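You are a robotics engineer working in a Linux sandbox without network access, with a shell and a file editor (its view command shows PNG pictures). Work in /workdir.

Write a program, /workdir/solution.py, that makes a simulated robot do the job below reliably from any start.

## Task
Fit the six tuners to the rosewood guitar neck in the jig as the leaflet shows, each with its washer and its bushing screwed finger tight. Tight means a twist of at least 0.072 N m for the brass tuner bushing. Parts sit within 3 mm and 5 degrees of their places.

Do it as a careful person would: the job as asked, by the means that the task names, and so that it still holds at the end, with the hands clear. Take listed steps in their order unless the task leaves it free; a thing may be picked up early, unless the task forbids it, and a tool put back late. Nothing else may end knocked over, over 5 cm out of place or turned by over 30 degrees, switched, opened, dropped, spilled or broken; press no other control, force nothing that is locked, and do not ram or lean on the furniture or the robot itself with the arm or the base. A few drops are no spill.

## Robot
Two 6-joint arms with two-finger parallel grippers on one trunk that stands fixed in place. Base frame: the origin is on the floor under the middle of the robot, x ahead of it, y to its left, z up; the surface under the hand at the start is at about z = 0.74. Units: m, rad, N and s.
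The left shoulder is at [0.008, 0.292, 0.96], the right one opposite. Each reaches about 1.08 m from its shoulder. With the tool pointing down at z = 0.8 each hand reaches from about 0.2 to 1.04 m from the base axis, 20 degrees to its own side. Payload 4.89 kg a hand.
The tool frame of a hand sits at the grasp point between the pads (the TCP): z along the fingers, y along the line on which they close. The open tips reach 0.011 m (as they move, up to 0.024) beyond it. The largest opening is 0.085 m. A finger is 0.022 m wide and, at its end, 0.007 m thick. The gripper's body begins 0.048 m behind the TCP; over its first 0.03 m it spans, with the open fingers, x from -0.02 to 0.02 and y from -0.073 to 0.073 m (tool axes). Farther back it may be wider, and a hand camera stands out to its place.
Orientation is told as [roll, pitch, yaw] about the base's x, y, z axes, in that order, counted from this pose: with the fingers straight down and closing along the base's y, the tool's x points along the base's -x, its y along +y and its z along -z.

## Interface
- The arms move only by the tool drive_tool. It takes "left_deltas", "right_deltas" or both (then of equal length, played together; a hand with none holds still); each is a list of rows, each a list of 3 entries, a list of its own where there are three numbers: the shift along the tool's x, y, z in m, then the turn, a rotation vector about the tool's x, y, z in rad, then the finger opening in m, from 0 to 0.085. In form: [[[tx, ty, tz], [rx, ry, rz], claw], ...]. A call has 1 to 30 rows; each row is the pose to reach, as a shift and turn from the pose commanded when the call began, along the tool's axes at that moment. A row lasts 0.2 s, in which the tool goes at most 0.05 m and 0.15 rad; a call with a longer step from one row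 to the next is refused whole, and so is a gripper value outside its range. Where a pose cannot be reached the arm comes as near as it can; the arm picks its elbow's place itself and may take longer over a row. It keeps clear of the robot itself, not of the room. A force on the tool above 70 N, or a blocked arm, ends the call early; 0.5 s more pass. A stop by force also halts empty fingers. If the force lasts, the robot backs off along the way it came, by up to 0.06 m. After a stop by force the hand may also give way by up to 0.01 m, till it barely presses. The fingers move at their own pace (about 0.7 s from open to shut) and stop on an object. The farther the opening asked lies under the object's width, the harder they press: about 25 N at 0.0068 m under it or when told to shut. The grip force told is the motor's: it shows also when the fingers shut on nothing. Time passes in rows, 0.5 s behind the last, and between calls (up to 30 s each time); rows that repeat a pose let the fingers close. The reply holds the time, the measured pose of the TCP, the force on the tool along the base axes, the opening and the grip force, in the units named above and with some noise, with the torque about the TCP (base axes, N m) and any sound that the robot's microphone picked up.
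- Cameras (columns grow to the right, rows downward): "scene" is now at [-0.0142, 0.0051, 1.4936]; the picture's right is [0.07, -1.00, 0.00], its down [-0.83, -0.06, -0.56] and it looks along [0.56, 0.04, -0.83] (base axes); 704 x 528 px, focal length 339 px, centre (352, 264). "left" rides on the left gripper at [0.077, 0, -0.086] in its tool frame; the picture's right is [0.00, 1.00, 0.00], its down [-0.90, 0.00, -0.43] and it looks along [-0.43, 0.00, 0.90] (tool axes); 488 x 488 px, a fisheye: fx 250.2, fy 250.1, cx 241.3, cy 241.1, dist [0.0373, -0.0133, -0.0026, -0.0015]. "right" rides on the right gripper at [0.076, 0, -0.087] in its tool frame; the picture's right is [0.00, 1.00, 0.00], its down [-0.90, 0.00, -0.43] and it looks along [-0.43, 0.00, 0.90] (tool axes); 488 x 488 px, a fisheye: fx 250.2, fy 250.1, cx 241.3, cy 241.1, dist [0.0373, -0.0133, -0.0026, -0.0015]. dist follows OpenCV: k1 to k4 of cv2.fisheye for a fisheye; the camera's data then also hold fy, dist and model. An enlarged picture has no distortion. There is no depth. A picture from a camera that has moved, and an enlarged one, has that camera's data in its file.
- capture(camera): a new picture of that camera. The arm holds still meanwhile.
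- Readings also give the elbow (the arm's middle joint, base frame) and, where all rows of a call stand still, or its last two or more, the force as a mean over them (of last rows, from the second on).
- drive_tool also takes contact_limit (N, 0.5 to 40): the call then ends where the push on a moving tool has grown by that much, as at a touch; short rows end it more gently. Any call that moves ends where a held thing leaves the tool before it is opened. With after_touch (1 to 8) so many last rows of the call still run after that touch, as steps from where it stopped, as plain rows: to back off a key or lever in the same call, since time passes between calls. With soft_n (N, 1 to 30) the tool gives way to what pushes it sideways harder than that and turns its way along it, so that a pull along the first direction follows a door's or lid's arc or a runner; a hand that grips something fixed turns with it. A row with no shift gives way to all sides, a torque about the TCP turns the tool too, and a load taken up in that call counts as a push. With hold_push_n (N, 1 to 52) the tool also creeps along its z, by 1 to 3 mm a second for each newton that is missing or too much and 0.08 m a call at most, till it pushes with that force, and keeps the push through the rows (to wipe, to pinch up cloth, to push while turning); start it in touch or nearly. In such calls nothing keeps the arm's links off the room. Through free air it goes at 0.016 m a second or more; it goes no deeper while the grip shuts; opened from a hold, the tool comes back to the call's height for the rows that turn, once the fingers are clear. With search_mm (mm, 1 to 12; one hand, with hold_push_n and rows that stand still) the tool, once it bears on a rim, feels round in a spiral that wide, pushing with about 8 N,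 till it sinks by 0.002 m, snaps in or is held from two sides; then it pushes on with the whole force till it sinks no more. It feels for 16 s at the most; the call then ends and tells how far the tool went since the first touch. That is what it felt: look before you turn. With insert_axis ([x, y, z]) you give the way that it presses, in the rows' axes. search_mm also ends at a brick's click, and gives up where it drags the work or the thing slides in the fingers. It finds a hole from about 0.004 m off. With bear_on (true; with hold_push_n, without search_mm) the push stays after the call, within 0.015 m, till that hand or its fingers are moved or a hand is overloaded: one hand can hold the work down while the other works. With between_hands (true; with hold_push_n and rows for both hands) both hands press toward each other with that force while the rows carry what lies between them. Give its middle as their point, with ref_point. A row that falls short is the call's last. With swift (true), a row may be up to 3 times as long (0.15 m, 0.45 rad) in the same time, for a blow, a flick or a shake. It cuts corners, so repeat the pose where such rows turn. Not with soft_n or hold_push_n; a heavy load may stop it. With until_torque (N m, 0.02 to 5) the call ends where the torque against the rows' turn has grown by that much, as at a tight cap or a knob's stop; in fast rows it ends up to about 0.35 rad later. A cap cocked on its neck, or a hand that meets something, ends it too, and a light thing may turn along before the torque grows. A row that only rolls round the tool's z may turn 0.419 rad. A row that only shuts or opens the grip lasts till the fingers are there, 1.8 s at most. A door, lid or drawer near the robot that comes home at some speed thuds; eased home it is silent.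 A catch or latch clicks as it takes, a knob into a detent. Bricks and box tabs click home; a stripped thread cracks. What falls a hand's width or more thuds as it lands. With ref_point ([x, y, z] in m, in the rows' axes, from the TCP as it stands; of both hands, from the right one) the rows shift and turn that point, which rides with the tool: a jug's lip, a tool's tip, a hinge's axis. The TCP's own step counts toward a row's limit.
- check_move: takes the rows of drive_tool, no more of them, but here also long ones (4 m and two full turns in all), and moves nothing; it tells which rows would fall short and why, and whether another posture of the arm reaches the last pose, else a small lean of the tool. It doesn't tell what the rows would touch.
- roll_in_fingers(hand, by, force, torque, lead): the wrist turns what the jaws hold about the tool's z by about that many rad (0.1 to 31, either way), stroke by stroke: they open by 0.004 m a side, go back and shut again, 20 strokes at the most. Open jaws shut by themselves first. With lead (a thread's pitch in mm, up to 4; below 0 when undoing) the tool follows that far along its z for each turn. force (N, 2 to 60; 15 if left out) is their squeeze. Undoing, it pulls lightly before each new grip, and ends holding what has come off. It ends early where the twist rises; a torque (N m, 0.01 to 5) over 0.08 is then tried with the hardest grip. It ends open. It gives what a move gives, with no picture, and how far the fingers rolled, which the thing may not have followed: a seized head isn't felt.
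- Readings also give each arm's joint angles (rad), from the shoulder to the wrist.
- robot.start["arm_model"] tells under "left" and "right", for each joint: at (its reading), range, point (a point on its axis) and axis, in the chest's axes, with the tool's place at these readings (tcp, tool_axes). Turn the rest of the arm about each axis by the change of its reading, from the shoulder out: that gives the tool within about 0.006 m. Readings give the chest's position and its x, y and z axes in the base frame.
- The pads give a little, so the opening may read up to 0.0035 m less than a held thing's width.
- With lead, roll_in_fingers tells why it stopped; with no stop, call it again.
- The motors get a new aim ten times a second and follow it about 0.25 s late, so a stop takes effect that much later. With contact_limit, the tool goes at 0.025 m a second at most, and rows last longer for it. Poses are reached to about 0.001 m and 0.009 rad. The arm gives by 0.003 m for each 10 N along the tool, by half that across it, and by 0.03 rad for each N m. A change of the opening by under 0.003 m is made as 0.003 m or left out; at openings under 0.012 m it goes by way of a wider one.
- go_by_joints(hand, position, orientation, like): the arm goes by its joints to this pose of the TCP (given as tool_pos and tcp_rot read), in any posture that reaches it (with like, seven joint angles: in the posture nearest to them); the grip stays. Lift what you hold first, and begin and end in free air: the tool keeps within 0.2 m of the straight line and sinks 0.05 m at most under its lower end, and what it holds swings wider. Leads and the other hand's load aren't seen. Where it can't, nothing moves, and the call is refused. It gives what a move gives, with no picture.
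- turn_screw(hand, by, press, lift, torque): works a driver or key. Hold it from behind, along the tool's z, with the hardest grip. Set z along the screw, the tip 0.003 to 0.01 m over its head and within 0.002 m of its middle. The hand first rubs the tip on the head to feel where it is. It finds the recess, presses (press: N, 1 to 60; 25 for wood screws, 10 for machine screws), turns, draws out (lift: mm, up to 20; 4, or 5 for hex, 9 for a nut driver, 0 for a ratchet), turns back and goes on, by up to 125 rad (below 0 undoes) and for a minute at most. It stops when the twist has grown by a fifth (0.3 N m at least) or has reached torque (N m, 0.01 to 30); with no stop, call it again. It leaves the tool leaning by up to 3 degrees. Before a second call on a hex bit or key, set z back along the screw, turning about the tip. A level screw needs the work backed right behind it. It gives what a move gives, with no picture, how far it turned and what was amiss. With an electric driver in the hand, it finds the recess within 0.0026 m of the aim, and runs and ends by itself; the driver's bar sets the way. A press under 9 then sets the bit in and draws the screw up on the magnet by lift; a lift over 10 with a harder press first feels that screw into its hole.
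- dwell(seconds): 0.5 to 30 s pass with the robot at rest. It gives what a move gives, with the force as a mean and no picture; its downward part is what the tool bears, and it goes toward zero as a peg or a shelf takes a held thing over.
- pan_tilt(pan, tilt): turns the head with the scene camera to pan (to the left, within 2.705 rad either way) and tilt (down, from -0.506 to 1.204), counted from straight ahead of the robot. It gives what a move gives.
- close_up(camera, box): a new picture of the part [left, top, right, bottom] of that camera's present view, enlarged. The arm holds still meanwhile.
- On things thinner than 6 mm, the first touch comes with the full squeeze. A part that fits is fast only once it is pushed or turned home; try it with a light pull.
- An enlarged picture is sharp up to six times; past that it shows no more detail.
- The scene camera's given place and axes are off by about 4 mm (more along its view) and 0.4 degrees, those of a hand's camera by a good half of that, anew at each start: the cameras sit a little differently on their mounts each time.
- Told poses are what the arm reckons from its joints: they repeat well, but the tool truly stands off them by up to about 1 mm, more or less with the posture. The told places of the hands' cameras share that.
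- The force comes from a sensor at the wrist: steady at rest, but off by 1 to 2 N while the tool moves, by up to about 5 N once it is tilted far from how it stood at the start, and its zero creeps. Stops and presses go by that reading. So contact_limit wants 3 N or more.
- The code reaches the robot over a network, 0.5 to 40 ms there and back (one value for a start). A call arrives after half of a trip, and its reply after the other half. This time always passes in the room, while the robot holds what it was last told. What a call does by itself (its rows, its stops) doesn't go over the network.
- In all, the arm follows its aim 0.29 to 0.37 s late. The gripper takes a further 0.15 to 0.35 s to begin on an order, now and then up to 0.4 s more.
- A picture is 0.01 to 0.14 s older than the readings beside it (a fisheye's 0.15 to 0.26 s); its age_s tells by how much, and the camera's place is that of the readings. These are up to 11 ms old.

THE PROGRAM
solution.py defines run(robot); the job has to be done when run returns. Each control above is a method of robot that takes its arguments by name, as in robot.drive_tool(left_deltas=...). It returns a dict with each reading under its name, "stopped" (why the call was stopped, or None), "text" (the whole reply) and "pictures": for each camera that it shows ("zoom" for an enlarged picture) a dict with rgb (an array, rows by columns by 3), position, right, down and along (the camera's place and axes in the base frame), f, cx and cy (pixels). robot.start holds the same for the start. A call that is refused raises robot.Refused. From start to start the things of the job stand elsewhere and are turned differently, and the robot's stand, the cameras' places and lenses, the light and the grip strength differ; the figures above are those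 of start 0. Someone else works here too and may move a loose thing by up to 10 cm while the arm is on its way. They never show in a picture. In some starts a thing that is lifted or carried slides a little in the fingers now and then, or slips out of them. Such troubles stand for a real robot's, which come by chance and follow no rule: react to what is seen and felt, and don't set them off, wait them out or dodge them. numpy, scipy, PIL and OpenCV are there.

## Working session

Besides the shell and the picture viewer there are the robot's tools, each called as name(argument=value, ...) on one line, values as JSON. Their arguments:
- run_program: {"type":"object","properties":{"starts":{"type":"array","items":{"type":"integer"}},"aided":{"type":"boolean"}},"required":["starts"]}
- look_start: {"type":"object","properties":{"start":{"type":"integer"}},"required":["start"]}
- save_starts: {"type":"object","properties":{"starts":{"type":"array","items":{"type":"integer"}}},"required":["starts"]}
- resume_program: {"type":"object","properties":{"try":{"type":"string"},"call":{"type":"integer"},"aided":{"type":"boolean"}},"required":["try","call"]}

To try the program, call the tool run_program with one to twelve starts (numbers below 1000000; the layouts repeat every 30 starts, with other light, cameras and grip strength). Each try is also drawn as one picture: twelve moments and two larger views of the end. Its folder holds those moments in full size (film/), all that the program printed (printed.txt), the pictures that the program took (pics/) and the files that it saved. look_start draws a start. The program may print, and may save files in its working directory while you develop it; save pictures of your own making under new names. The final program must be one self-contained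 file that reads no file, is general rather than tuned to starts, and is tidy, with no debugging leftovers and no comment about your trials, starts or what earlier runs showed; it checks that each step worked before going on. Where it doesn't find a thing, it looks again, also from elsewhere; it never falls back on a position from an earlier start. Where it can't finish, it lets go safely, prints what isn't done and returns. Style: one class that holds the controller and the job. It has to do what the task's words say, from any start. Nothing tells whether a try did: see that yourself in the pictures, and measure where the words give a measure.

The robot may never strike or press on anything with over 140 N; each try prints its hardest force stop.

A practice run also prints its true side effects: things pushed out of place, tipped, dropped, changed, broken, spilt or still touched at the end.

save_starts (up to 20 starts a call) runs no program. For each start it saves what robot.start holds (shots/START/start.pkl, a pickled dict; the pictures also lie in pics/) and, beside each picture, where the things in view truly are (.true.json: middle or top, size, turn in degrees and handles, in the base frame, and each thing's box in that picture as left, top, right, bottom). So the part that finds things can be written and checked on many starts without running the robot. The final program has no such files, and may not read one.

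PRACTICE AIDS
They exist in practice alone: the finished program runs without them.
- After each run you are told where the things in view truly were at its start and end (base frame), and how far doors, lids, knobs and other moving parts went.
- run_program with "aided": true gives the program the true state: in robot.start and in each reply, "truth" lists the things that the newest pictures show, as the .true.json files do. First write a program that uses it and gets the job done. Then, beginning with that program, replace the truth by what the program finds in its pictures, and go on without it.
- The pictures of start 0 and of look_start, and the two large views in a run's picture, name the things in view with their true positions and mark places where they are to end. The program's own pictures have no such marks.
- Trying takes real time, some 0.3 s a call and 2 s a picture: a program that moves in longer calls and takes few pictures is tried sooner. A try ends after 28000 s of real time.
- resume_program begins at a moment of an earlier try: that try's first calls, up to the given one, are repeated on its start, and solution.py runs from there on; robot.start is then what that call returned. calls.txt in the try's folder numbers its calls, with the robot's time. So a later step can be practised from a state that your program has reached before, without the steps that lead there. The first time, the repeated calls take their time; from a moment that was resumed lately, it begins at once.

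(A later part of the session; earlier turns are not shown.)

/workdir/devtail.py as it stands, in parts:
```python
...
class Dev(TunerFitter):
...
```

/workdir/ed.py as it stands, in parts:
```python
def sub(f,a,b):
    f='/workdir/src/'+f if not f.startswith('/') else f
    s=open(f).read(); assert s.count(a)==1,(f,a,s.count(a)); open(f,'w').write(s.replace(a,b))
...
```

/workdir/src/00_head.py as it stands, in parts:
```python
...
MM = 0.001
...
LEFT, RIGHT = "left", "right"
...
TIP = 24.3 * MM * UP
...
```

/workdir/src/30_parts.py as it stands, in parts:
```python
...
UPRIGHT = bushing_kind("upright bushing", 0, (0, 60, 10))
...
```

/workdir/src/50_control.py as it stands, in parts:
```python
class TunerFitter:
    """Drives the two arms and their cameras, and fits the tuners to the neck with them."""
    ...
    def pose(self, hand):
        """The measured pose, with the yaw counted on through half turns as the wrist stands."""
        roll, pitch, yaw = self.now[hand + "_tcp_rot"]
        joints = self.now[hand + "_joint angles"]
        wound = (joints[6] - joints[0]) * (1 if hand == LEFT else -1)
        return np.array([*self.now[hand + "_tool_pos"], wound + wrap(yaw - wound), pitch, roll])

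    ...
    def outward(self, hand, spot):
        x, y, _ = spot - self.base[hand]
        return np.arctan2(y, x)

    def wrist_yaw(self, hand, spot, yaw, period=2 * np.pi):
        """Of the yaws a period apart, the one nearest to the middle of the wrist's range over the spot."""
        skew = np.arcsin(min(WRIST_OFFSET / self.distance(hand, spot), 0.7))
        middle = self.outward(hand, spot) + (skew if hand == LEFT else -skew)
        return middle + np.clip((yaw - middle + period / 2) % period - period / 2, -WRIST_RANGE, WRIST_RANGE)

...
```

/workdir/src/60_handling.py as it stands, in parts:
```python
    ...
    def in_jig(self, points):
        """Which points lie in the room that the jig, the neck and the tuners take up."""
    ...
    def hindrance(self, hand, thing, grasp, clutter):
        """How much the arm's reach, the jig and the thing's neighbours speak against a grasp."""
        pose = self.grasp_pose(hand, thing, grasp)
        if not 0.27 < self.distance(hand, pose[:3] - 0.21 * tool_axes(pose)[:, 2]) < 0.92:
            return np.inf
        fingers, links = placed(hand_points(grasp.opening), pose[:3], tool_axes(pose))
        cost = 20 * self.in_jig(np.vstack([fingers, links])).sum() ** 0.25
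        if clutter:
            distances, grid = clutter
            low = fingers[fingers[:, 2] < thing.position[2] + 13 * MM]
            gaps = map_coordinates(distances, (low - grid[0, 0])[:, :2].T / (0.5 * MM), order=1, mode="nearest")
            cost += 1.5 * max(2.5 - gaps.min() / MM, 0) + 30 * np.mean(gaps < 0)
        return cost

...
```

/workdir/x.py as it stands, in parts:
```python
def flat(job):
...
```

```bash
cd /workdir; cat src/70_neck.py src/75_washers.py src/80_bushings.py src/85_job.py src/90_run.py; cat build.py; cat x.py
```

```text
    # ------------------------------------------------------------ the neck

    def lower_neck(self):
        neck, above = self.find([NECK], [NECK], NECK_TILES, 0.075)
        neck = refine(neck, [above], (1, 1, 2, 0, 0, 1), (1, 0.5, 0.4))
        grasps = {}
        for hand, (along, width) in NECK_GRIPS.items():
            turned = -90 * DEG if hand == LEFT else 90 * DEG
            grasps[hand] = make_grasp([0, along, -15 * MM], turned, 0, width + 16 * MM, width, 45 * MM)
            self.travel(hand, raised(self.grasp_pose(hand, neck, grasps[hand]), 45 * MM), grasps[hand].opening)
        view = self.look(LEFT, neck.position, 0.06)
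        neck = refine(neck, [above, view], (2, 2, 2, 0, 0, 1), (2, 1, 0.5, 0.4))
        self.note("neck", neck.position * 1000, yaw_of(neck.axes), neck.score)  #dev
        if neck.score < 0.5:
            raise LookupError("the neck has moved")
        poses = {hand: self.grasp_pose(hand, neck, grasp) for hand, grasp in grasps.items()}
        if not self.drive(poses, step=4 * MM, contact_limit=4):
            raise LookupError("something is in the way of the neck")
        self.set_claw({LEFT: 0.0, RIGHT: 0.0})
        self.taken_at.update(poses)
        for hand, grasp in grasps.items():
            self.check_grip(hand, grasp)
        held = self.to_tool(LEFT, neck)
        seat = make_thing(NECK, point_of(self.jig, NECK_SEAT), self.jig.axes)
        over = make_thing(NECK, seat.position + 33 * MM * UP, seat.axes)
        self.carry_neck(neck, make_thing(NECK, neck.position + (over.position - neck.position + 8 * MM) * UP, neck.axes))
        self.carry_neck(self.from_tool(LEFT, held), make_thing(NECK, over.position + 8 * MM * UP, over.axes))
        for _ in range(4):
            neck = self.from_tool(LEFT, held)
            view = self.look(LEFT, point_of(neck, [0, -0.022, 0]), 0.04)
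            neck = refine(neck, [view], (2, 2, 2, 0.3, 1, 0.5), (3, 2, 1, 0.5, 0.4))
            held = self.to_tool(LEFT, neck)
            miss = neck.position - over.position
            self.note("neck miss", miss * 1000, Rotation.from_matrix(neck.axes @ over.axes.T).as_rotvec() * 1000, neck.score)  #dev
            if np.linalg.norm(miss[:2]) < 0.6 * MM and abs(miss[2]) < 2 * MM:
                break
            self.carry_neck(neck, over)
        self.press_neck_home(held, seat)
        self.set_claw({hand: grasp.opening for hand, grasp in grasps.items()})
        self.drive({hand: raised(self.aim[hand], 0.05) for hand in grasps}, step=0.02)

    def press_neck_home(self, held, seat):
        """Let the neck down; where it hangs on a post or a collar, ease it to the side and try again."""
        for miss in [*ring(MM, 0, 4), *ring(1.5 * MM, 0, 4) @ turn(45 * DEG)]:
            height = self.from_tool(LEFT, held).position[2] - seat.position[2]
            self.drive({hand: raised(aim, -height - 5 * MM) for hand, aim in self.aim.items()},
                       step=1.5 * MM, contact_limit=8)
            neck = self.from_tool(LEFT, held)
            self.note("neck down", (neck.position - seat.position) * 1000)  #dev
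            if neck.position[2] - seat.position[2] < 3 * MM:
                return
            self.carry_neck(neck, make_thing(NECK, np.r_[(seat.position + miss)[:2], neck.position[2] + 3 * MM], seat.axes))
        raise RuntimeError("the neck does not go down over the posts")

    def check_neck(self):
        """Feel that the headstock lies on the tuners, and see that a post stands in each of its holes."""
        face = point_of(self.jig, NECK_SEAT)
        self.make_room(LEFT, face)
        self.travel(LEFT, pose_for(TIP, point_of(self.jig, NECK_SEAT + [0, 22 * MM, 20 * MM]), yaw_of(self.jig.axes)), 12 * MM)
        self.feel_down(LEFT, 25 * MM, step=MM)
        height = self.pose(LEFT)[2] - TIP[2] - face[2]
        self.lift(LEFT, 0.03)
        view = self.look_down(face, 0.19, 0.06)
        seats = [make_thing(SEAT, point_of(self.jig, NECK_SEAT + hole), np.eye(3)) for hole in HOLES]
        found = [refine(seat, [view], (1.5, 1.5, 0, 0, 0, 0), (2, 1, 0.5)) for seat in seats]
        self.note("neck check", height * 1000, [(((f.position - s.position) * 1000).round(1)[:2].tolist(), round(float(f.score), 2)) for f, s in zip(found, seats)])  #dev
        if abs(height) > 2.5 * MM or np.median([seat.score for seat in found]) < 0.4:
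            raise RuntimeError("the neck does not lie on the tuners")
        self.seats = [seat.position for seat in seats]

    def carry_neck(self, neck, goal):
        """Move both hands so that the neck between them goes from one pose to another, kept level."""
        turned = wrap(yaw_of(goal.axes) - yaw_of(neck.axes))
        goals = {hand: np.r_[goal.position + turn(turned) @ (aim[:3] - neck.position), aim[3:] + [turned, 0, 0]]
                 for hand, aim in self.aim.items()}
        if not self.drive(goals, step=0.015, hold=3):
            raise RuntimeError("the neck was stopped on its way")

    # ------------------------------------------------------------ the washers

    def washer_grasps(self):
        """By the rim, best across the rail and with the hand upright."""
        return [(abs(np.cos(turned)) + 8 * pitch,
                 make_grasp([0, 0, 1.7 * MM], turned, pitch, 21 * MM, 14.5 * MM, slack=3.5 * MM,
                            at=TIP - np.array([7.3 * bool(pitch), 0, 3.7]) * MM))
                for pitch in np.radians([0, 15, 28]) for turned in np.radians(range(0, 360, 15))]

    def fit_washer(self, place):
        seat = self.seats[place]
        if not (self.setbacks and self.washer_lies(seat, self.look_down(seat, 0.17, 0.015))):
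            washer, above = self.find([WASHER], [WASHER], FRONT_TILES, 0.04)
            washer.axes = self.jig.axes
            hand, grasp = self.choose(washer, self.washer_grasps(), self.clutter(washer, above))
            spot = self.free_spot(self.on_mat(-0.11, -0.13), 22 * MM) if hand == RIGHT else None
            self.hover(hand, washer, grasp)
            held = self.take(hand, self.pinpoint(hand, washer, above, [WASHER]), grasp)
            if hand == RIGHT:
                self.put_down(hand, held, grasp, spot, self.outward(hand, spot), grasp.pitch)
                return False
            self.set_washer(held, grasp, seat)
            if not self.washer_lies(seat, self.look(LEFT, seat, 0.015)):
                raise LookupError("the washer does not lie round its post")
        self.fitted.append(make_thing(WASHER, seat, np.eye(3)))

    def set_washer(self, held, grasp, seat):
        yaw = self.outward(LEFT, seat) if grasp.pitch else self.wrist_yaw(LEFT, seat, self.aim[LEFT][3])
        self.carry(LEFT, pose_for(held.position, seat + 35 * MM * UP, yaw, grasp.pitch))
        self.check_grip(LEFT, grasp)
        was = held.position  #dev
        held = self.in_hand(LEFT, held, 0.015)
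        self.note("held", was * 1000, held.position * 1000, held.score)  #dev
        hole = refine(make_thing(SEAT, seat, np.eye(3)), [self.look(LEFT, seat, 0.015)],
                      (1.5, 1.5, 0, 0, 0, 0), (2, 1, 0.5, 0.4))
        self.note("seat", (hole.position - seat) * 1000, hole.score)  #dev
        top = hole.position + POST_HEIGHT * UP
        self.move(LEFT, pose_for(held.position, top + 2 * MM * UP, yaw, grasp.pitch), hold=2)
        self.thread_on(LEFT, held.position, top, POST_HEIGHT + 3 * MM, 3)
        self.release(LEFT, grasp.opening, 30 * MM)

    def washer_lies(self, seat, view):
        washer = refine(make_thing(WASHER, seat, np.eye(3)), [view], (1.5, 1.5, 0, 0, 0, 0), (3, 2, 1, 0.5))
        self.note("washer", (washer.position - seat) * 1000, washer.score)  #dev
        return washer.score > 0.4 and np.linalg.norm(washer.position - seat) < 2.8 * MM

    # ------------------------------------------------------------ the bushings

    def bushing_grasps(self, bushing):
        """Best square on it, with the middle of upright fingers; else askew, with their corners, or leaning."""
        lying = is_among(bushing, LYING)
        places = [(0, TIP + np.array([shift, 0, -5]) * MM) for shift in (-9, -7, -5, 0, 5, 7, 9)]
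        places += [(pitch * DEG, pad_corner(pitch * DEG, 5.3 * MM)) for pitch in (18, 30, 42)]
        options = []
        for turned in range(0, 360, 15):
            askew = abs((turned + 45) % 90 - 45) if lying else abs(turned % 60 - 30)
            endwise = lying and (turned + 45) % 180 >= 90
            point = [-4.5 * MM * (endwise or lying and askew > 20), 0, 6 * MM]
            for pitch, at in places:
                cost = 4 * pitch if pitch else (at[0] / (8 * MM)) ** 4 + 0.1 * abs(at[0] + 5 * MM * (not lying)) / MM
                grasp = make_grasp(point, turned * DEG, pitch, (19 + askew / 15) * MM, 14 * MM, at=at, slack=4.5 * MM)
                options.append((cost + askew / 15 + 0.5 * endwise, grasp))
        return options

    def lay_ready(self, bushing, above):
        """Bring a bushing a step nearer to lying on free mat with its head toward the left."""
        hand, grasp = self.choose(bushing, self.bushing_grasps(bushing), self.clutter(bushing, above))
        if hand == RIGHT:
            spot = self.free_spot(self.on_mat(-0.11, -0.13), 22 * MM)
        else:
            spot = self.staging = self.free_spot(self.on_mat(0, 0.15), 45 * MM)
        self.hover(hand, bushing, grasp)
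        bushing = self.pinpoint(hand, bushing, above, LYING if is_among(bushing, LYING) else STANDING)
        held = self.take(hand, bushing, grasp)
        yaw, pitch = self.outward(hand, spot), grasp.pitch
        if hand == LEFT and not pitch:
            if is_among(bushing, LYING):
                yaw = self.wrist_yaw(hand, spot, (1 + round(grasp.turned / (90 * DEG))) * 90 * DEG)
            else:
                yaw, pitch = 90 * DEG, 72 * DEG
        self.put_down(hand, held, grasp, spot, yaw, pitch)

    def fit_bushing(self, place):
        seat = self.seats[place]
        if not (self.setbacks and self.bushing_on(seat)):
            bushing, above = self.find(BUSHINGS, BUSHINGS, FRONT_TILES, 0.04)
            if (self.staging is None or np.linalg.norm(bushing.position - self.staging) > 0.025
                    or not is_among(bushing, LYING) or abs(wrap(yaw_of(bushing.axes) - 90 * DEG)) > 25 * DEG):
                self.lay_ready(bushing, above)
                return False
            self.set_bushing(bushing, above, seat)
            if not self.bushing_on(seat):
                raise LookupError("the bushing does not stand on its post")
        self.screw_down(seat)
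        self.fitted.append(make_thing(UPRIGHT, seat, np.eye(3)))

    def set_bushing(self, bushing, above, seat):
        """Take a lying bushing with the hand leaning, swing it upright and let it down over a post."""
        self.travel(LEFT, pose_for(TIP, bushing.position + 30 * MM * UP, 0.0), 19 * MM)
        bushing = self.pinpoint(LEFT, bushing, above, LYING)
        grasp = make_grasp(bushing.kind.head, np.pi, -45 * DEG, 19 * MM, 14 * MM, at=pad_corner(-45 * DEG, 5.5 * MM))
        self.hover(LEFT, bushing, grasp)
        held = self.take(LEFT, bushing, grasp)
        held = make_thing(HEAD, point_of(held, held.kind.head), held.axes @ held.kind.frame)
        upright = self.jig.axes @ turn(-90 * DEG)
        top = seat + POST_HEIGHT * UP
        pose = self.carrying_pose(held, top, upright, 90 * DEG)
        pose[:3] = top - tool_axes(pose) @ BETWEEN_FINGERS
        self.lift(LEFT, 0.06)
        self.travel(LEFT, pose)
        self.check_grip(LEFT, grasp)
        top = find_circles(self.look(LEFT, top, 0.012), top, [2.2 * MM, 3 * MM], 2.5 * MM)
        self.note("top", (top - seat) * 1000)  #dev
        face = point_of(self.from_tool(LEFT, held), HEAD_HEIGHT / 2 * UP)
        bore = find_circles(self.look(LEFT, face, 0.012), face, [3.2 * MM, 3.45 * MM], 3 * MM)
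        self.note("bore", (bore - face) * 1000)  #dev
        end = self.to_tool(LEFT, make_thing(HEAD, bore - (HEAD_HEIGHT + THREAD_LENGTH) * UP, upright))
        self.move(LEFT, self.carrying_pose(end, top + 2 * MM * UP, upright, 90 * DEG), hold=2)
        self.thread_on(LEFT, end.position, top, 10 * MM, 6)
        self.release(LEFT, grasp.opening, 30 * MM)

    def bushing_on(self, seat):
        """The head of the bushing on a post as two views show it, or None."""
        views = self.look_round(seat + 8 * MM * UP, 21 * MM, 22 * MM, 0.016)
        guesses = [make_thing(HEAD, seat + height * MM * UP, turn(yaw * DEG)) for height in (4, 8, 12) for yaw in (0, 30)]
        head = max((refine(guess, views, (1, 1, 3, 1, 1, 15), (3, 2, 1, 0.5, 0.4)) for guess in guesses),
                   key=lambda head: head.score)
        self.note("head", (head.position - seat) * 1000, yaw_of(head.axes) / DEG, head.score)  #dev
        return head if head.score > 0.4 and np.linalg.norm((head.position - seat)[:2]) < 2.5 * MM else None

    def reach_round(self, axis, yaw):
        """Put the open fingers round a bushing's head, with their tips just over the washer."""
        tips = axis + 3.5 * MM * UP
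        self.travel(LEFT, pose_for(TIP, tips, yaw), 22 * MM)
        self.settle(LEFT, TIP, tips)

    def roll(self, angle, torque):
        """Turn a bushing in the fingers, stroke by stroke; True if its twist stopped them."""
        reply = self.call("roll_in_fingers", hand=LEFT, by=angle, force=15, torque=torque,
                          lead=np.sign(angle) * THREAD_PITCH_MM)
        self.aim[LEFT], self.claw[LEFT] = self.pose(LEFT), self.width(LEFT)
        return "twist" in (reply["stopped"] or "")

    def screw_down(self, axis):
        """Run a bushing down its thread until its head meets the washer, and tighten it."""
        for _ in range(4):
            self.reach_round(axis, self.aim[LEFT][3])
            if self.roll(11.8, 0.1):
                break
        self.release(LEFT, 22 * MM, 26 * MM)
        head = self.bushing_on(axis)
        if head is None or head.position[2] - axis[2] > WASHER_TOP + HEAD_HEIGHT / 2 + 1.2 * MM:
            raise LookupError("the bushing's head is not down on its washer")
        self.snug(axis, yaw_of(head.axes) + 30 * DEG)

    def snug(self, axis, flats):
        """With the fingers on the head's flats, turn it on by small steps till the wrist feels twice
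        the twist that is needed, or the fingers ride up the corners with less."""
        self.reach_round(axis, self.wrist_yaw(LEFT, axis, flats, 60 * DEG))
        zero = np.mean([self.call("dwell", seconds=0.5)["left_moment"][2] for _ in range(3)])
        self.set_claw({LEFT: 0.0})
        twists = [0.0]
        while len(twists) < 20 and min(twists[-2:]) < 2 * TIGHT:
            self.move(LEFT, self.aim[LEFT] - [0, 0, 0, 5 * DEG, 0, 0])
            twists.append(self.now["left_moment"][2] - zero)
        self.note("twists", np.round(twists, 3))  #dev
        self.release(LEFT, 22 * MM, 26 * MM)
        if sorted(twists)[-2] < 1.4 * TIGHT:
            raise LookupError("the bushing is not tight")

    # ------------------------------------------------------------ the job

    def let_go(self):
        """Put back what the hands still hold, open them and lift them clear."""
        shut = [hand for hand in (LEFT, RIGHT) if self.claw[hand] == 0]
        holding = [hand for hand in self.taken_at if self.width(hand) > 3 * MM]
        if any(np.linalg.norm(self.aim[hand] - self.taken_at[hand]) > 3 * MM for hand in holding):
            for poses in (self.aim, self.taken_at):
                self.drive({hand: raised(poses[hand], self.floor + CLEAR - poses[hand][2]) for hand in holding}, step=0.02)
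            self.drive({hand: self.taken_at[hand] for hand in holding}, step=4 * MM, contact_limit=4)
        if shut:
            self.set_claw({hand: min(max(self.width(hand) + 10 * MM, 22 * MM), WIDE) for hand in shut})
        for hand, aim in list(self.aim.items()):
            if aim[2] < self.floor + 0.1:
                self.drive({hand: raised(aim, self.floor + CLEAR - aim[2])}, step=0.02)

    def insist(self, step, *place):
        """Repeat a step until it is done. A step gives False when it has made headway but is not done yet."""
        if (step.__name__, place) in self.done: return  #dev
        self.setbacks = 0
        for _ in range(20):
            self.checkpoint((step.__name__, place))  #dev
            try:
                if step(*place) is not False:
                    self.done.append((step.__name__, place))  #dev
                    return
                self.setbacks = 0
            except (LookupError, RuntimeError, self.robot.Refused) as trouble:
                self.note("TROUBLE", trouble)  #dev
                print("trouble", _calls, step.__name__, place, trouble)  #dev
                self.let_go()
                self.setbacks += 1
                if self.setbacks == 6:
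                    raise RuntimeError(str(trouble)) from trouble
        raise RuntimeError("the step makes no headway")

    def work(self):
        steps = [("finding the jig", self.find_jig), ("measuring the jig", self.calibrate_left),
                 ("measuring the right camera", self.calibrate_right)]
        steps += [(f"tuner {place + 1}", self.fit_tuner, place) for place in range(6)]
        steps += [("lowering the neck", self.lower_neck), ("checking the neck", self.check_neck)]
        steps += [(f"washer {place + 1}", self.fit_washer, place) for place in range(6)]
        steps += [(f"bushing {place + 1}", self.fit_bushing, place) for place in range(6)]
        try:
            while steps:
                self.insist(*steps[0][1:])
                steps.pop(0)
            print("All six tuners are fitted, each with its washer and its bushing tight.")
        except RuntimeError as trouble:
            print(f"Stopped because {trouble}. Not done: {', '.join(step[0] for step in steps)}.")
        self.let_go()
        for hand in (LEFT, RIGHT):
            self.drive({hand: raised(self.aim[hand], 1.08 - self.aim[hand][2])})
        self.checkpoint("end")  #dev


def run(robot):
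    TunerFitter(robot).work()
"""build.py [final | state-file] [extra.py]"""
import sys,glob,base64,re
src=''.join(open(f).read() for f in sorted(glob.glob('/workdir/src/*.py')))
a=sys.argv[1:]
if a[:1]==['final']:
    out=''.join(l for l in src.splitlines(True) if not l.rstrip().endswith('#dev'))
else:
    st=[x for x in a if x.endswith('.state')]; ex=[x for x in a if x.endswith('.py')]
    out=src+open('/workdir/devtail.py').read()+'_STATE=%r\n'%(base64.b64encode(open(st[0],'rb').read()).decode() if st else '')+''.join(open(x).read() for x in ex)
compile(out,'solution.py','exec'); open('/workdir/solution.py','w').write(out); print(len(out.splitlines()),'lines')
def flat(job):
    rng = np.random.default_rng(int(job.pose(RIGHT)[0] * 1e4))
    washer, above = job.find([WASHER], [WASHER], FRONT_TILES, 0.04)
    spot = job.free_spot(job.on_mat(-0.0, 0.13), 0.035)
    washer.axes = job.jig.axes
    hand, grasp = job.choose(washer, job.washer_grasps(), job.clutter(washer, above))
    job.hover(hand, washer, grasp)
    held = job.take(hand, job.pinpoint(hand, washer, above, [WASHER]), grasp)
    job.put_down(hand, held, grasp, spot, 0, 0)
    pos = spot
    f = open('flat.txt', 'w')
    job.travel(hand, pose_for(TIP, pos + 0.012 * UP, 0), 21 * MM)
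    held = True
    for n in range(45):
        mode = rng.choice(['A', 'A', 'B', 'C'])
        press = rng.choice([0.7, 1.5, 3, 6]); w = rng.choice([14.0, 13.6, 13.2, 12.8]); pre = rng.choice([18, 21])
        if n % 15 == 14: mode, press, w = 'A', 9, 0
        if held:
            job.claw[hand] = 26 * MM; job.move(hand, pose_for(TIP, pos + 0.025 * UP, 0), hold=3)
            v = job.look(hand, pos, 0.03); t = job.match(v, WASHER, pos, 0.02)
            if t is None: print('lost'); return
            pos = refine(t, [v], (2, 2, 0, 0, 0, 0), (2, 1, 0.5)).position
        job.claw[hand] = (w if mode == 'B' else pre) * MM
        job.move(hand, pose_for(TIP, pos + 0.004 * UP, 0), hold=4)
        if mode == 'B':
            job.settle(hand, TIP, pos + 0.004 * UP)
            job.drive({hand: raised(job.aim[hand], -(4 + press) * MM)}, step=MM, hold=2)
        else:
            job.drive({hand: raised(job.aim[hand], pos[2] - job.pose(hand)[2] + TIP[2] - press * MM)}, step=1.5 * MM, hold=2)
        z0, f0 = job.pose(hand)[2], job.now['left_wrist_force'][2]
        job.claw[hand] = w * MM
        a = (0, 0, 0)
        if mode == 'C':
            here = job.aim[hand]; path = [here] * 3 + [raised(here, k * 2 * MM) for k in range(1, 9)]
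            job.call('drive_tool', left_deltas=job.rows(hand, path)); job.aim[hand] = path[-1]
        else:
            if mode == 'A': job.drive({hand: job.aim[hand]})
            a = (job.width(hand) * 1000, job.now['left_finger_force'], job.now['left_wrist_force'][2])
            job.drive({hand: raised(job.aim[hand], 0.012 + press * MM)}, step=0.002)
        b = (job.width(hand) * 1000, job.now['left_finger_force'])
        job.call('dwell', seconds=4)
        c = (job.width(hand) * 1000, job.now['left_finger_force'])
        job.look(hand, pos, 0.02)
        tz = [t['centre'] for t in job.now.get('truth', []) if 'washer' in t['name'] and np.linalg.norm(t['centre'] - pos) < .03]
        up = bool(tz) and tz[0][2] > 0.753
        print(mode, press, w, pre, int(up), _calls[0], f0, *np.round(a, 1), *np.round(b, 1), *np.round(c, 1), file=f, flush=True)
        held = up or not tz or np.linalg.norm((tz[0] - pos)[:2]) > 1.2 * MM
        if up: job.feel_down(hand, 0.010, step=2 * MM); job.release(hand, 21 * MM, 0.01)
        job.aim[hand] = (job.aim[hand] + job.pose(hand)) / 2
def _MAIN(job):
    job.insist(job.find_jig); job.insist(job.calibrate_left)
    flat(job)
```

```bash
cd /workdir; cat devtail.py; cat tr.sh ev.sh; cat lint.py ed.py; python3 - <<'E'
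import glob,collections
R=[l.split()+[f] for f in glob.glob('runs/031_start*/flat.txt') for l in open(f)]
print(len(R))
for key,name in ((lambda r:r[0],'mode'),(lambda r:(r[0],float(r[1])),'mode,press'),(lambda r:(r[0],float(r[2])),'mode,w'),(lambda r:(r[0],float(r[3])),'mode,pre'),(lambda r:r[-1],'run')):
    d=collections.defaultdict(list)
    for r in R:d[key(r)].append(int(r[4]))
    print(name,[(k,sum(v),len(v)) for k,v in sorted(d.items())])
for r in R:
    if r[4]=='1':print(' '.join(r))
E
```

```text
# ======================================================== development harness
import pickle, base64, zlib, os, time, traceback
np.set_printoptions(precision=4, suppress=True, linewidth=200)
_trace = open('trace.txt', 'w')
def _say(*a): print(*a, file=_trace, flush=True)
os.makedirs('dbg', exist_ok=True)
_count = [0]
def _dump(o): return zlib.compress(pickle.dumps(o), 1)
_fit = fit_outlines
def fit_outlines(images, scene, guess, spread, reaches, **k):
    x, shares = _fit(images, scene, guess, spread, reaches, **k)
    ims = {}
    for view, parts, hiding in scene(x):
        im = ims.setdefault(id(view.rgb), view.rgb.copy())
        a, b, s, n = outline(view, parts, hiding, 4); uv = project(view, np.vstack(parts))
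        for u, v in np.round(uv[a] + (uv[b] - uv[a]) * s[:, None]).astype(int):
            if 0 <= u < im.shape[1] and 0 <= v < im.shape[0]: im[v, u] = (255, 0, 255)
    _count[0] += 1
    cv2.imwrite(f'dbg/{_calls[0]:04d}_{_count[0]}.jpg', np.hstack(list(ims.values()))[..., ::-1], [1, 92])
    _say(f'   fit {_calls[0]:04d}_{_count[0]}', np.round((x - np.array(guess)) * 1000, 2), np.round(shares, 2))
    return x, shares
_calls = [0]
class Dev(TunerFitter):
    def call(self, name, **a):
        _calls[0] += 1
        r = super().call(name, **a)
        o = {k: v for k, v in a.items() if 'deltas' not in k and k != 'box'}
        line = f'{_calls[0]} {self.now["clock"]} {name} {o or ""}'
        for h in (LEFT, RIGHT):
            if name != 'check_move' and (h + '_deltas' in a or a.get('hand') == h):
                n = self.now
                line += f' {h[0]} {np.round(self.pose(h) * 1000, 1)} w{n[h + "_width"] * 1000:.1f} g{n[h + "_finger_force"]} F{n[h + "_wrist_force"]} M{n[h + "_moment"]}'
        extra = [l for l in r['text'].split('\n') if not l.startswith(('clock', 'left_', 'right_', 'chest', 'head pan', 'left joints', 'right joints'))]
        if name not in ('close_up', 'capture'): line += ' | ' + ' '.join(extra)[:430].replace('the force on the tool changed by as much as was asked; the commanded pose now lies on the row\'s line, as far along as the tool got', 'TOUCH')
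        _say(line)
        if name == 'close_up' and r.get('truth'): _say('T', [(t['name'][-7:], t['centre'], t['yaw'], t['tilt'], t['foot_top_z']) for t in r['truth'] if ('bushing' in t['name'] or 'washer' in t['name']) and t['centre'][2] > .78])
        return r
    def look(self, *a):
        v = super().look(*a)
        open(f'dbg/{_calls[0]:04d}.view', 'wb').write(_dump(v))
        return v
    def note(self, *a): _say('>>', *a)
    def keep(self, name, *o): open(f'dbg/{name}.pkl', 'wb').write(_dump(o))
    def checkpoint(self, name):
        st = {k: v for k, v in vars(self).items() if k not in ('robot', 'now')}
        st['lens'] = {h: {**l, 'rgb': np.zeros((l['rgb'].shape[0], 0))} for h, l in self.lens.items()}
        f = open(f'dbg/{_calls[0]:04d}.state', 'wb'); p = _P(f); p.dump((st, _calls[0])); f.close()
        _say('== checkpoint', _calls[0], name)
_KINDS = {v.name: v for v in list(globals().values()) if isinstance(v, SimpleNamespace) and hasattr(v, 'tint')}
class _P(pickle.Pickler):
    def persistent_id(self, o): return o.name if isinstance(o, SimpleNamespace) and hasattr(o, 'tint') else None
class _U(pickle.Unpickler):
    def persistent_load(self, n): return _KINDS[n]
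def run(robot):
    import io
    if _STATE:
        job = Dev.__new__(Dev); st, _calls[0] = _U(io.BytesIO(base64.b64decode(_STATE))).load()
        vars(job).update(staging=None, setbacks=0, dice=np.random.default_rng(0)); vars(job).update(st); job.robot = robot; job.now = robot.start
        if 'left_tool_pos' not in job.now: job.now = robot.dwell(seconds=0.5)
    else: job = Dev(robot)
    try: _MAIN(job)
    except Exception: _say(traceback.format_exc()); raise
def _MAIN(job): job.work()
#!/bin/bash
# tr.sh run start from to : compact trace
f=$(ls -d runs/$(printf %03d $1)_start$2 runs/$(printf %03d $1)_start$2_* 2>/dev/null | head -1)/trace.txt
awk -v a=$3 -v b=$4 '/^[0-9]+ [0-9.]+ /{n=$1} n>=a&&n<=b' $f | grep -v 'check_move  | every' | sed -E 's/ drive_tool//; s/ +/ /g; s/np\.float64\(([^)]*)\)/\1/g; s/\{.camera.: .(left|right).\}/\1/; s/\{.contact_limit.: ([0-9.]+)\}/CL\1/; s/stopped in row [0-9]+ \((left|right) hand\): //; s/\| $//' | cut -c1-${5:-200}
#!/bin/bash
# ev.sh run start from to [width]: events only, each with the number of the last call
f=$(ls -d runs/$(printf %03d $1)_start$2 runs/$(printf %03d $1)_start$2_* 2>/dev/null | head -1)/trace.txt
awk -v a=$3 -v b=$4 '/^[0-9]+ [0-9.]+ /{n=$1} n>=a&&n<=b&&/^(>>|==|   fit|Trace)/{print n, $0}' $f | sed -E 's/np\.float64\(([^)]*)\)/\1/g; s/ +/ /g; s/([0-9]\.[0-9]{2})[0-9]{3,}/\1/g; s/ tuner//g' | cut -c1-${5:-160}
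"""Static check of the final build: duplicate methods, unknown names/methods, argument counts, unused things."""
import ast,builtins,glob,sys
src=''.join(open(f).read() for f in sorted(glob.glob('/workdir/src/*.py')))
if 'dev' not in sys.argv: src=''.join(l for l in src.splitlines(True) if not l.rstrip().endswith('#dev'))
t=ast.parse(src); cls=[n for n in t.body if isinstance(n,ast.ClassDef)][0]
M={};F={}
for D,b in ((M,cls.body),(F,t.body)):
    for n in b:
        if isinstance(n,ast.FunctionDef):
            if n.name in D: print('duplicate',n.name)
            D[n.name]=n
stores={n.id for n in ast.walk(t) if isinstance(n,ast.Name) and isinstance(n.ctx,ast.Store)}
G={n.id for s in t.body if isinstance(s,ast.Assign) for n in ast.walk(s) if isinstance(n,ast.Name) and isinstance(n.ctx,ast.Store)}|set(F)|{cls.name}|{(a.asname or a.name) for s in t.body if isinstance(s,(ast.Import,ast.ImportFrom)) for a in s.names}
loads={n.id for n in ast.walk(t) if isinstance(n,ast.Name) and isinstance(n.ctx,ast.Load)}
attrs={n.attr for n in ast.walk(t) if isinstance(n,ast.Attribute) and isinstance(n.ctx,ast.Load)}
sets={n.attr for n in ast.walk(t) if isinstance(n,ast.Attribute) and isinstance(n.ctx,ast.Store)}
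for f in [*M.values(),*F.values()]:
    loc={n.id for n in ast.walk(f) if isinstance(n,ast.Name) and isinstance(n.ctx,ast.Store)}
    args={n.arg for n in ast.walk(f) if isinstance(n,ast.arg)}|{n.name for n in ast.walk(f) if isinstance(n,(ast.FunctionDef,ast.ExceptHandler))}
    used={n.id for n in ast.walk(f) if isinstance(n,ast.Name) and isinstance(n.ctx,ast.Load)}
    for u in used-loc-args-G-set(dir(builtins)): print('unknown',u,'in',f.name)
    for u in (loc|{a.arg for a in f.args.args})-used-{'_','self'}: print('unused',u,'in',f.name)
for n in ast.walk(t):
    if isinstance(n,ast.Attribute) and isinstance(n.value,ast.Name) and n.value.id=='self' and n.attr not in M and n.attr not in sets and n.attr not in('note','keep','checkpoint'): print('no attr',n.attr,n.lineno)
    if isinstance(n,ast.Call) and not any(isinstance(a,ast.Starred) for a in n.args):
        d=None
        if isinstance(n.func,ast.Attribute) and isinstance(n.func.value,ast.Name) and n.func.value.id=='self' and n.func.attr in M: d=M[n.func.attr];k=1
        elif isinstance(n.func,ast.Name) and n.func.id in F: d=F[n.func.id];k=0
        if d:
            a=d.args; hi=len(a.args)-k; lo=hi-len(a.defaults); names=[x.arg for x in a.args]; c=len(n.args)+sum(w.arg in names for w in n.keywords)
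            if c<lo or (c>hi and not a.vararg) or (not a.kwarg and any(w.arg and w.arg not in names for w in n.keywords)): print('bad call',d.name,n.lineno)
print('unused:',sorted((G-loads-{'run'})|(set(M)-attrs-{'__init__'})))
print('long:',[i+1 for i,l in enumerate(src.splitlines()) if len(l)>120 and not l.endswith('#dev')])
def sub(f,a,b):
    f='/workdir/src/'+f if not f.startswith('/') else f
    s=open(f).read(); assert s.count(a)==1,(f,a,s.count(a)); open(f,'w').write(s.replace(a,b))
def cut(f,a,b,new):
    f='/workdir/src/'+f; s=open(f).read(); assert s.count(a)==1,(f,a,s.count(a)); i=s.index(a); j=s.index(b,i) if b else len(s)
    open(f,'w').write(s[:i]+new+s[j:])
151
mode [('A', 3, 81), ('B', 0, 33), ('C', 3, 37)]
mode,press [(('A', 0.7), 0, 14), (('A', 1.5), 1, 20), (('A', 3.0), 0, 22), (('A', 6.0), 2, 18), (('A', 9.0), 0, 7), (('B', 0.7), 0, 7), (('B', 1.5), 0, 11), (('B', 3.0), 0, 12), (('B', 6.0), 0, 3), (('C', 0.7), 1, 5), (('C', 1.5), 0, 13), (('C', 3.0), 1, 12), (('C', 6.0), 1, 7)]
mode,w [(('A', 0.0), 0, 7), (('A', 12.8), 1, 17), (('A', 13.2), 2, 22), (('A', 13.6), 0, 7), (('A', 14.0), 0, 28), (('B', 12.8), 0, 10), (('B', 13.2), 0, 13), (('B', 13.6), 0, 4), (('B', 14.0), 0, 6), (('C', 12.8), 1, 11), (('C', 13.2), 1, 13), (('C', 13.6), 1, 6), (('C', 14.0), 0, 7)]
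mode,pre [(('A', 18.0), 3, 35), (('A', 21.0), 0, 46), (('B', 18.0), 0, 18), (('B', 21.0), 0, 15), (('C', 18.0), 2, 14), (('C', 21.0), 1, 23)]
run [('runs/031_start0/flat.txt', 1, 45), ('runs/031_start13/flat.txt', 1, 23), ('runs/031_start17/flat.txt', 1, 14), ('runs/031_start20/flat.txt', 1, 13), ('runs/031_start29/flat.txt', 1, 45), ('runs/031_start7/flat.txt', 1, 11)]
C 0.7 12.8 18 1 138 2.7 0 0 0 12.9 0.1 12.9 0.0 runs/031_start0/flat.txt
A 6.0 12.8 18 1 149 18.6 22.4 6.5 19.7 11.2 0.2 11.2 0.1 runs/031_start20/flat.txt
C 3.0 13.6 18 1 133 9.2 0 0 0 14.0 2.1 14.0 2.7 runs/031_start7/flat.txt
A 1.5 13.2 18 1 108 1.7 14.3 2.0 2.4 14.3 2.1 14.3 2.5 runs/031_start17/flat.txt
C 6.0 13.2 21 1 163 14.8 0 0 0 14.0 2.1 14.0 1.8 runs/031_start13/flat.txt
A 6.0 13.2 18 1 306 15.5 14.4 2.8 14.1 13.3 0.1 13.3 0.0 runs/031_start29/flat.txt
```

```bash
cd /workdir; cp x.py x_flat031.py; python3 - <<'E'
from ed import *
sub('75_washers.py',"at=TIP - np.array([7.3 * bool(pitch), 0, 3.7]) * MM))","at=TIP - np.array([6.3 * bool(pitch), 0, 4.7]) * MM))")
sub('75_washers.py',"yaw = self.outward(LEFT, seat) if grasp.pitch else self.wrist_yaw(LEFT, seat, self.aim[LEFT][3])","yaw = self.outward(LEFT, seat)")
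sub('60_handling.py',"""        cost = 20 * self.in_jig(np.vstack([fingers, links])).sum() ** 0.25
""","""        cost = 20 * self.in_jig(np.vstack([fingers, links])).sum() ** 0.25
        cost += 2 * max(abs(pose[3] - self.outward(hand, pose[:3])) - 2.3, 0)
""")
E
cat > x.py <<'E'
_screw = TunerFitter.screw_down
def _quick(self, axis):
    if sum(p.kind is UPRIGHT for p in self.fitted) == 3: _screw(self, axis)
Dev.screw_down = _quick
E
python3 lint.py; python3 build.py x.py; df -h . | tail -1; du -sh runs
```

```text
unused: []
long: [756, 906, 1071, 1095, 1102, 1239, 1291]
1431 lines
/dev/vda        252G  3.8G   78G   5% /
2.3G	runs
```

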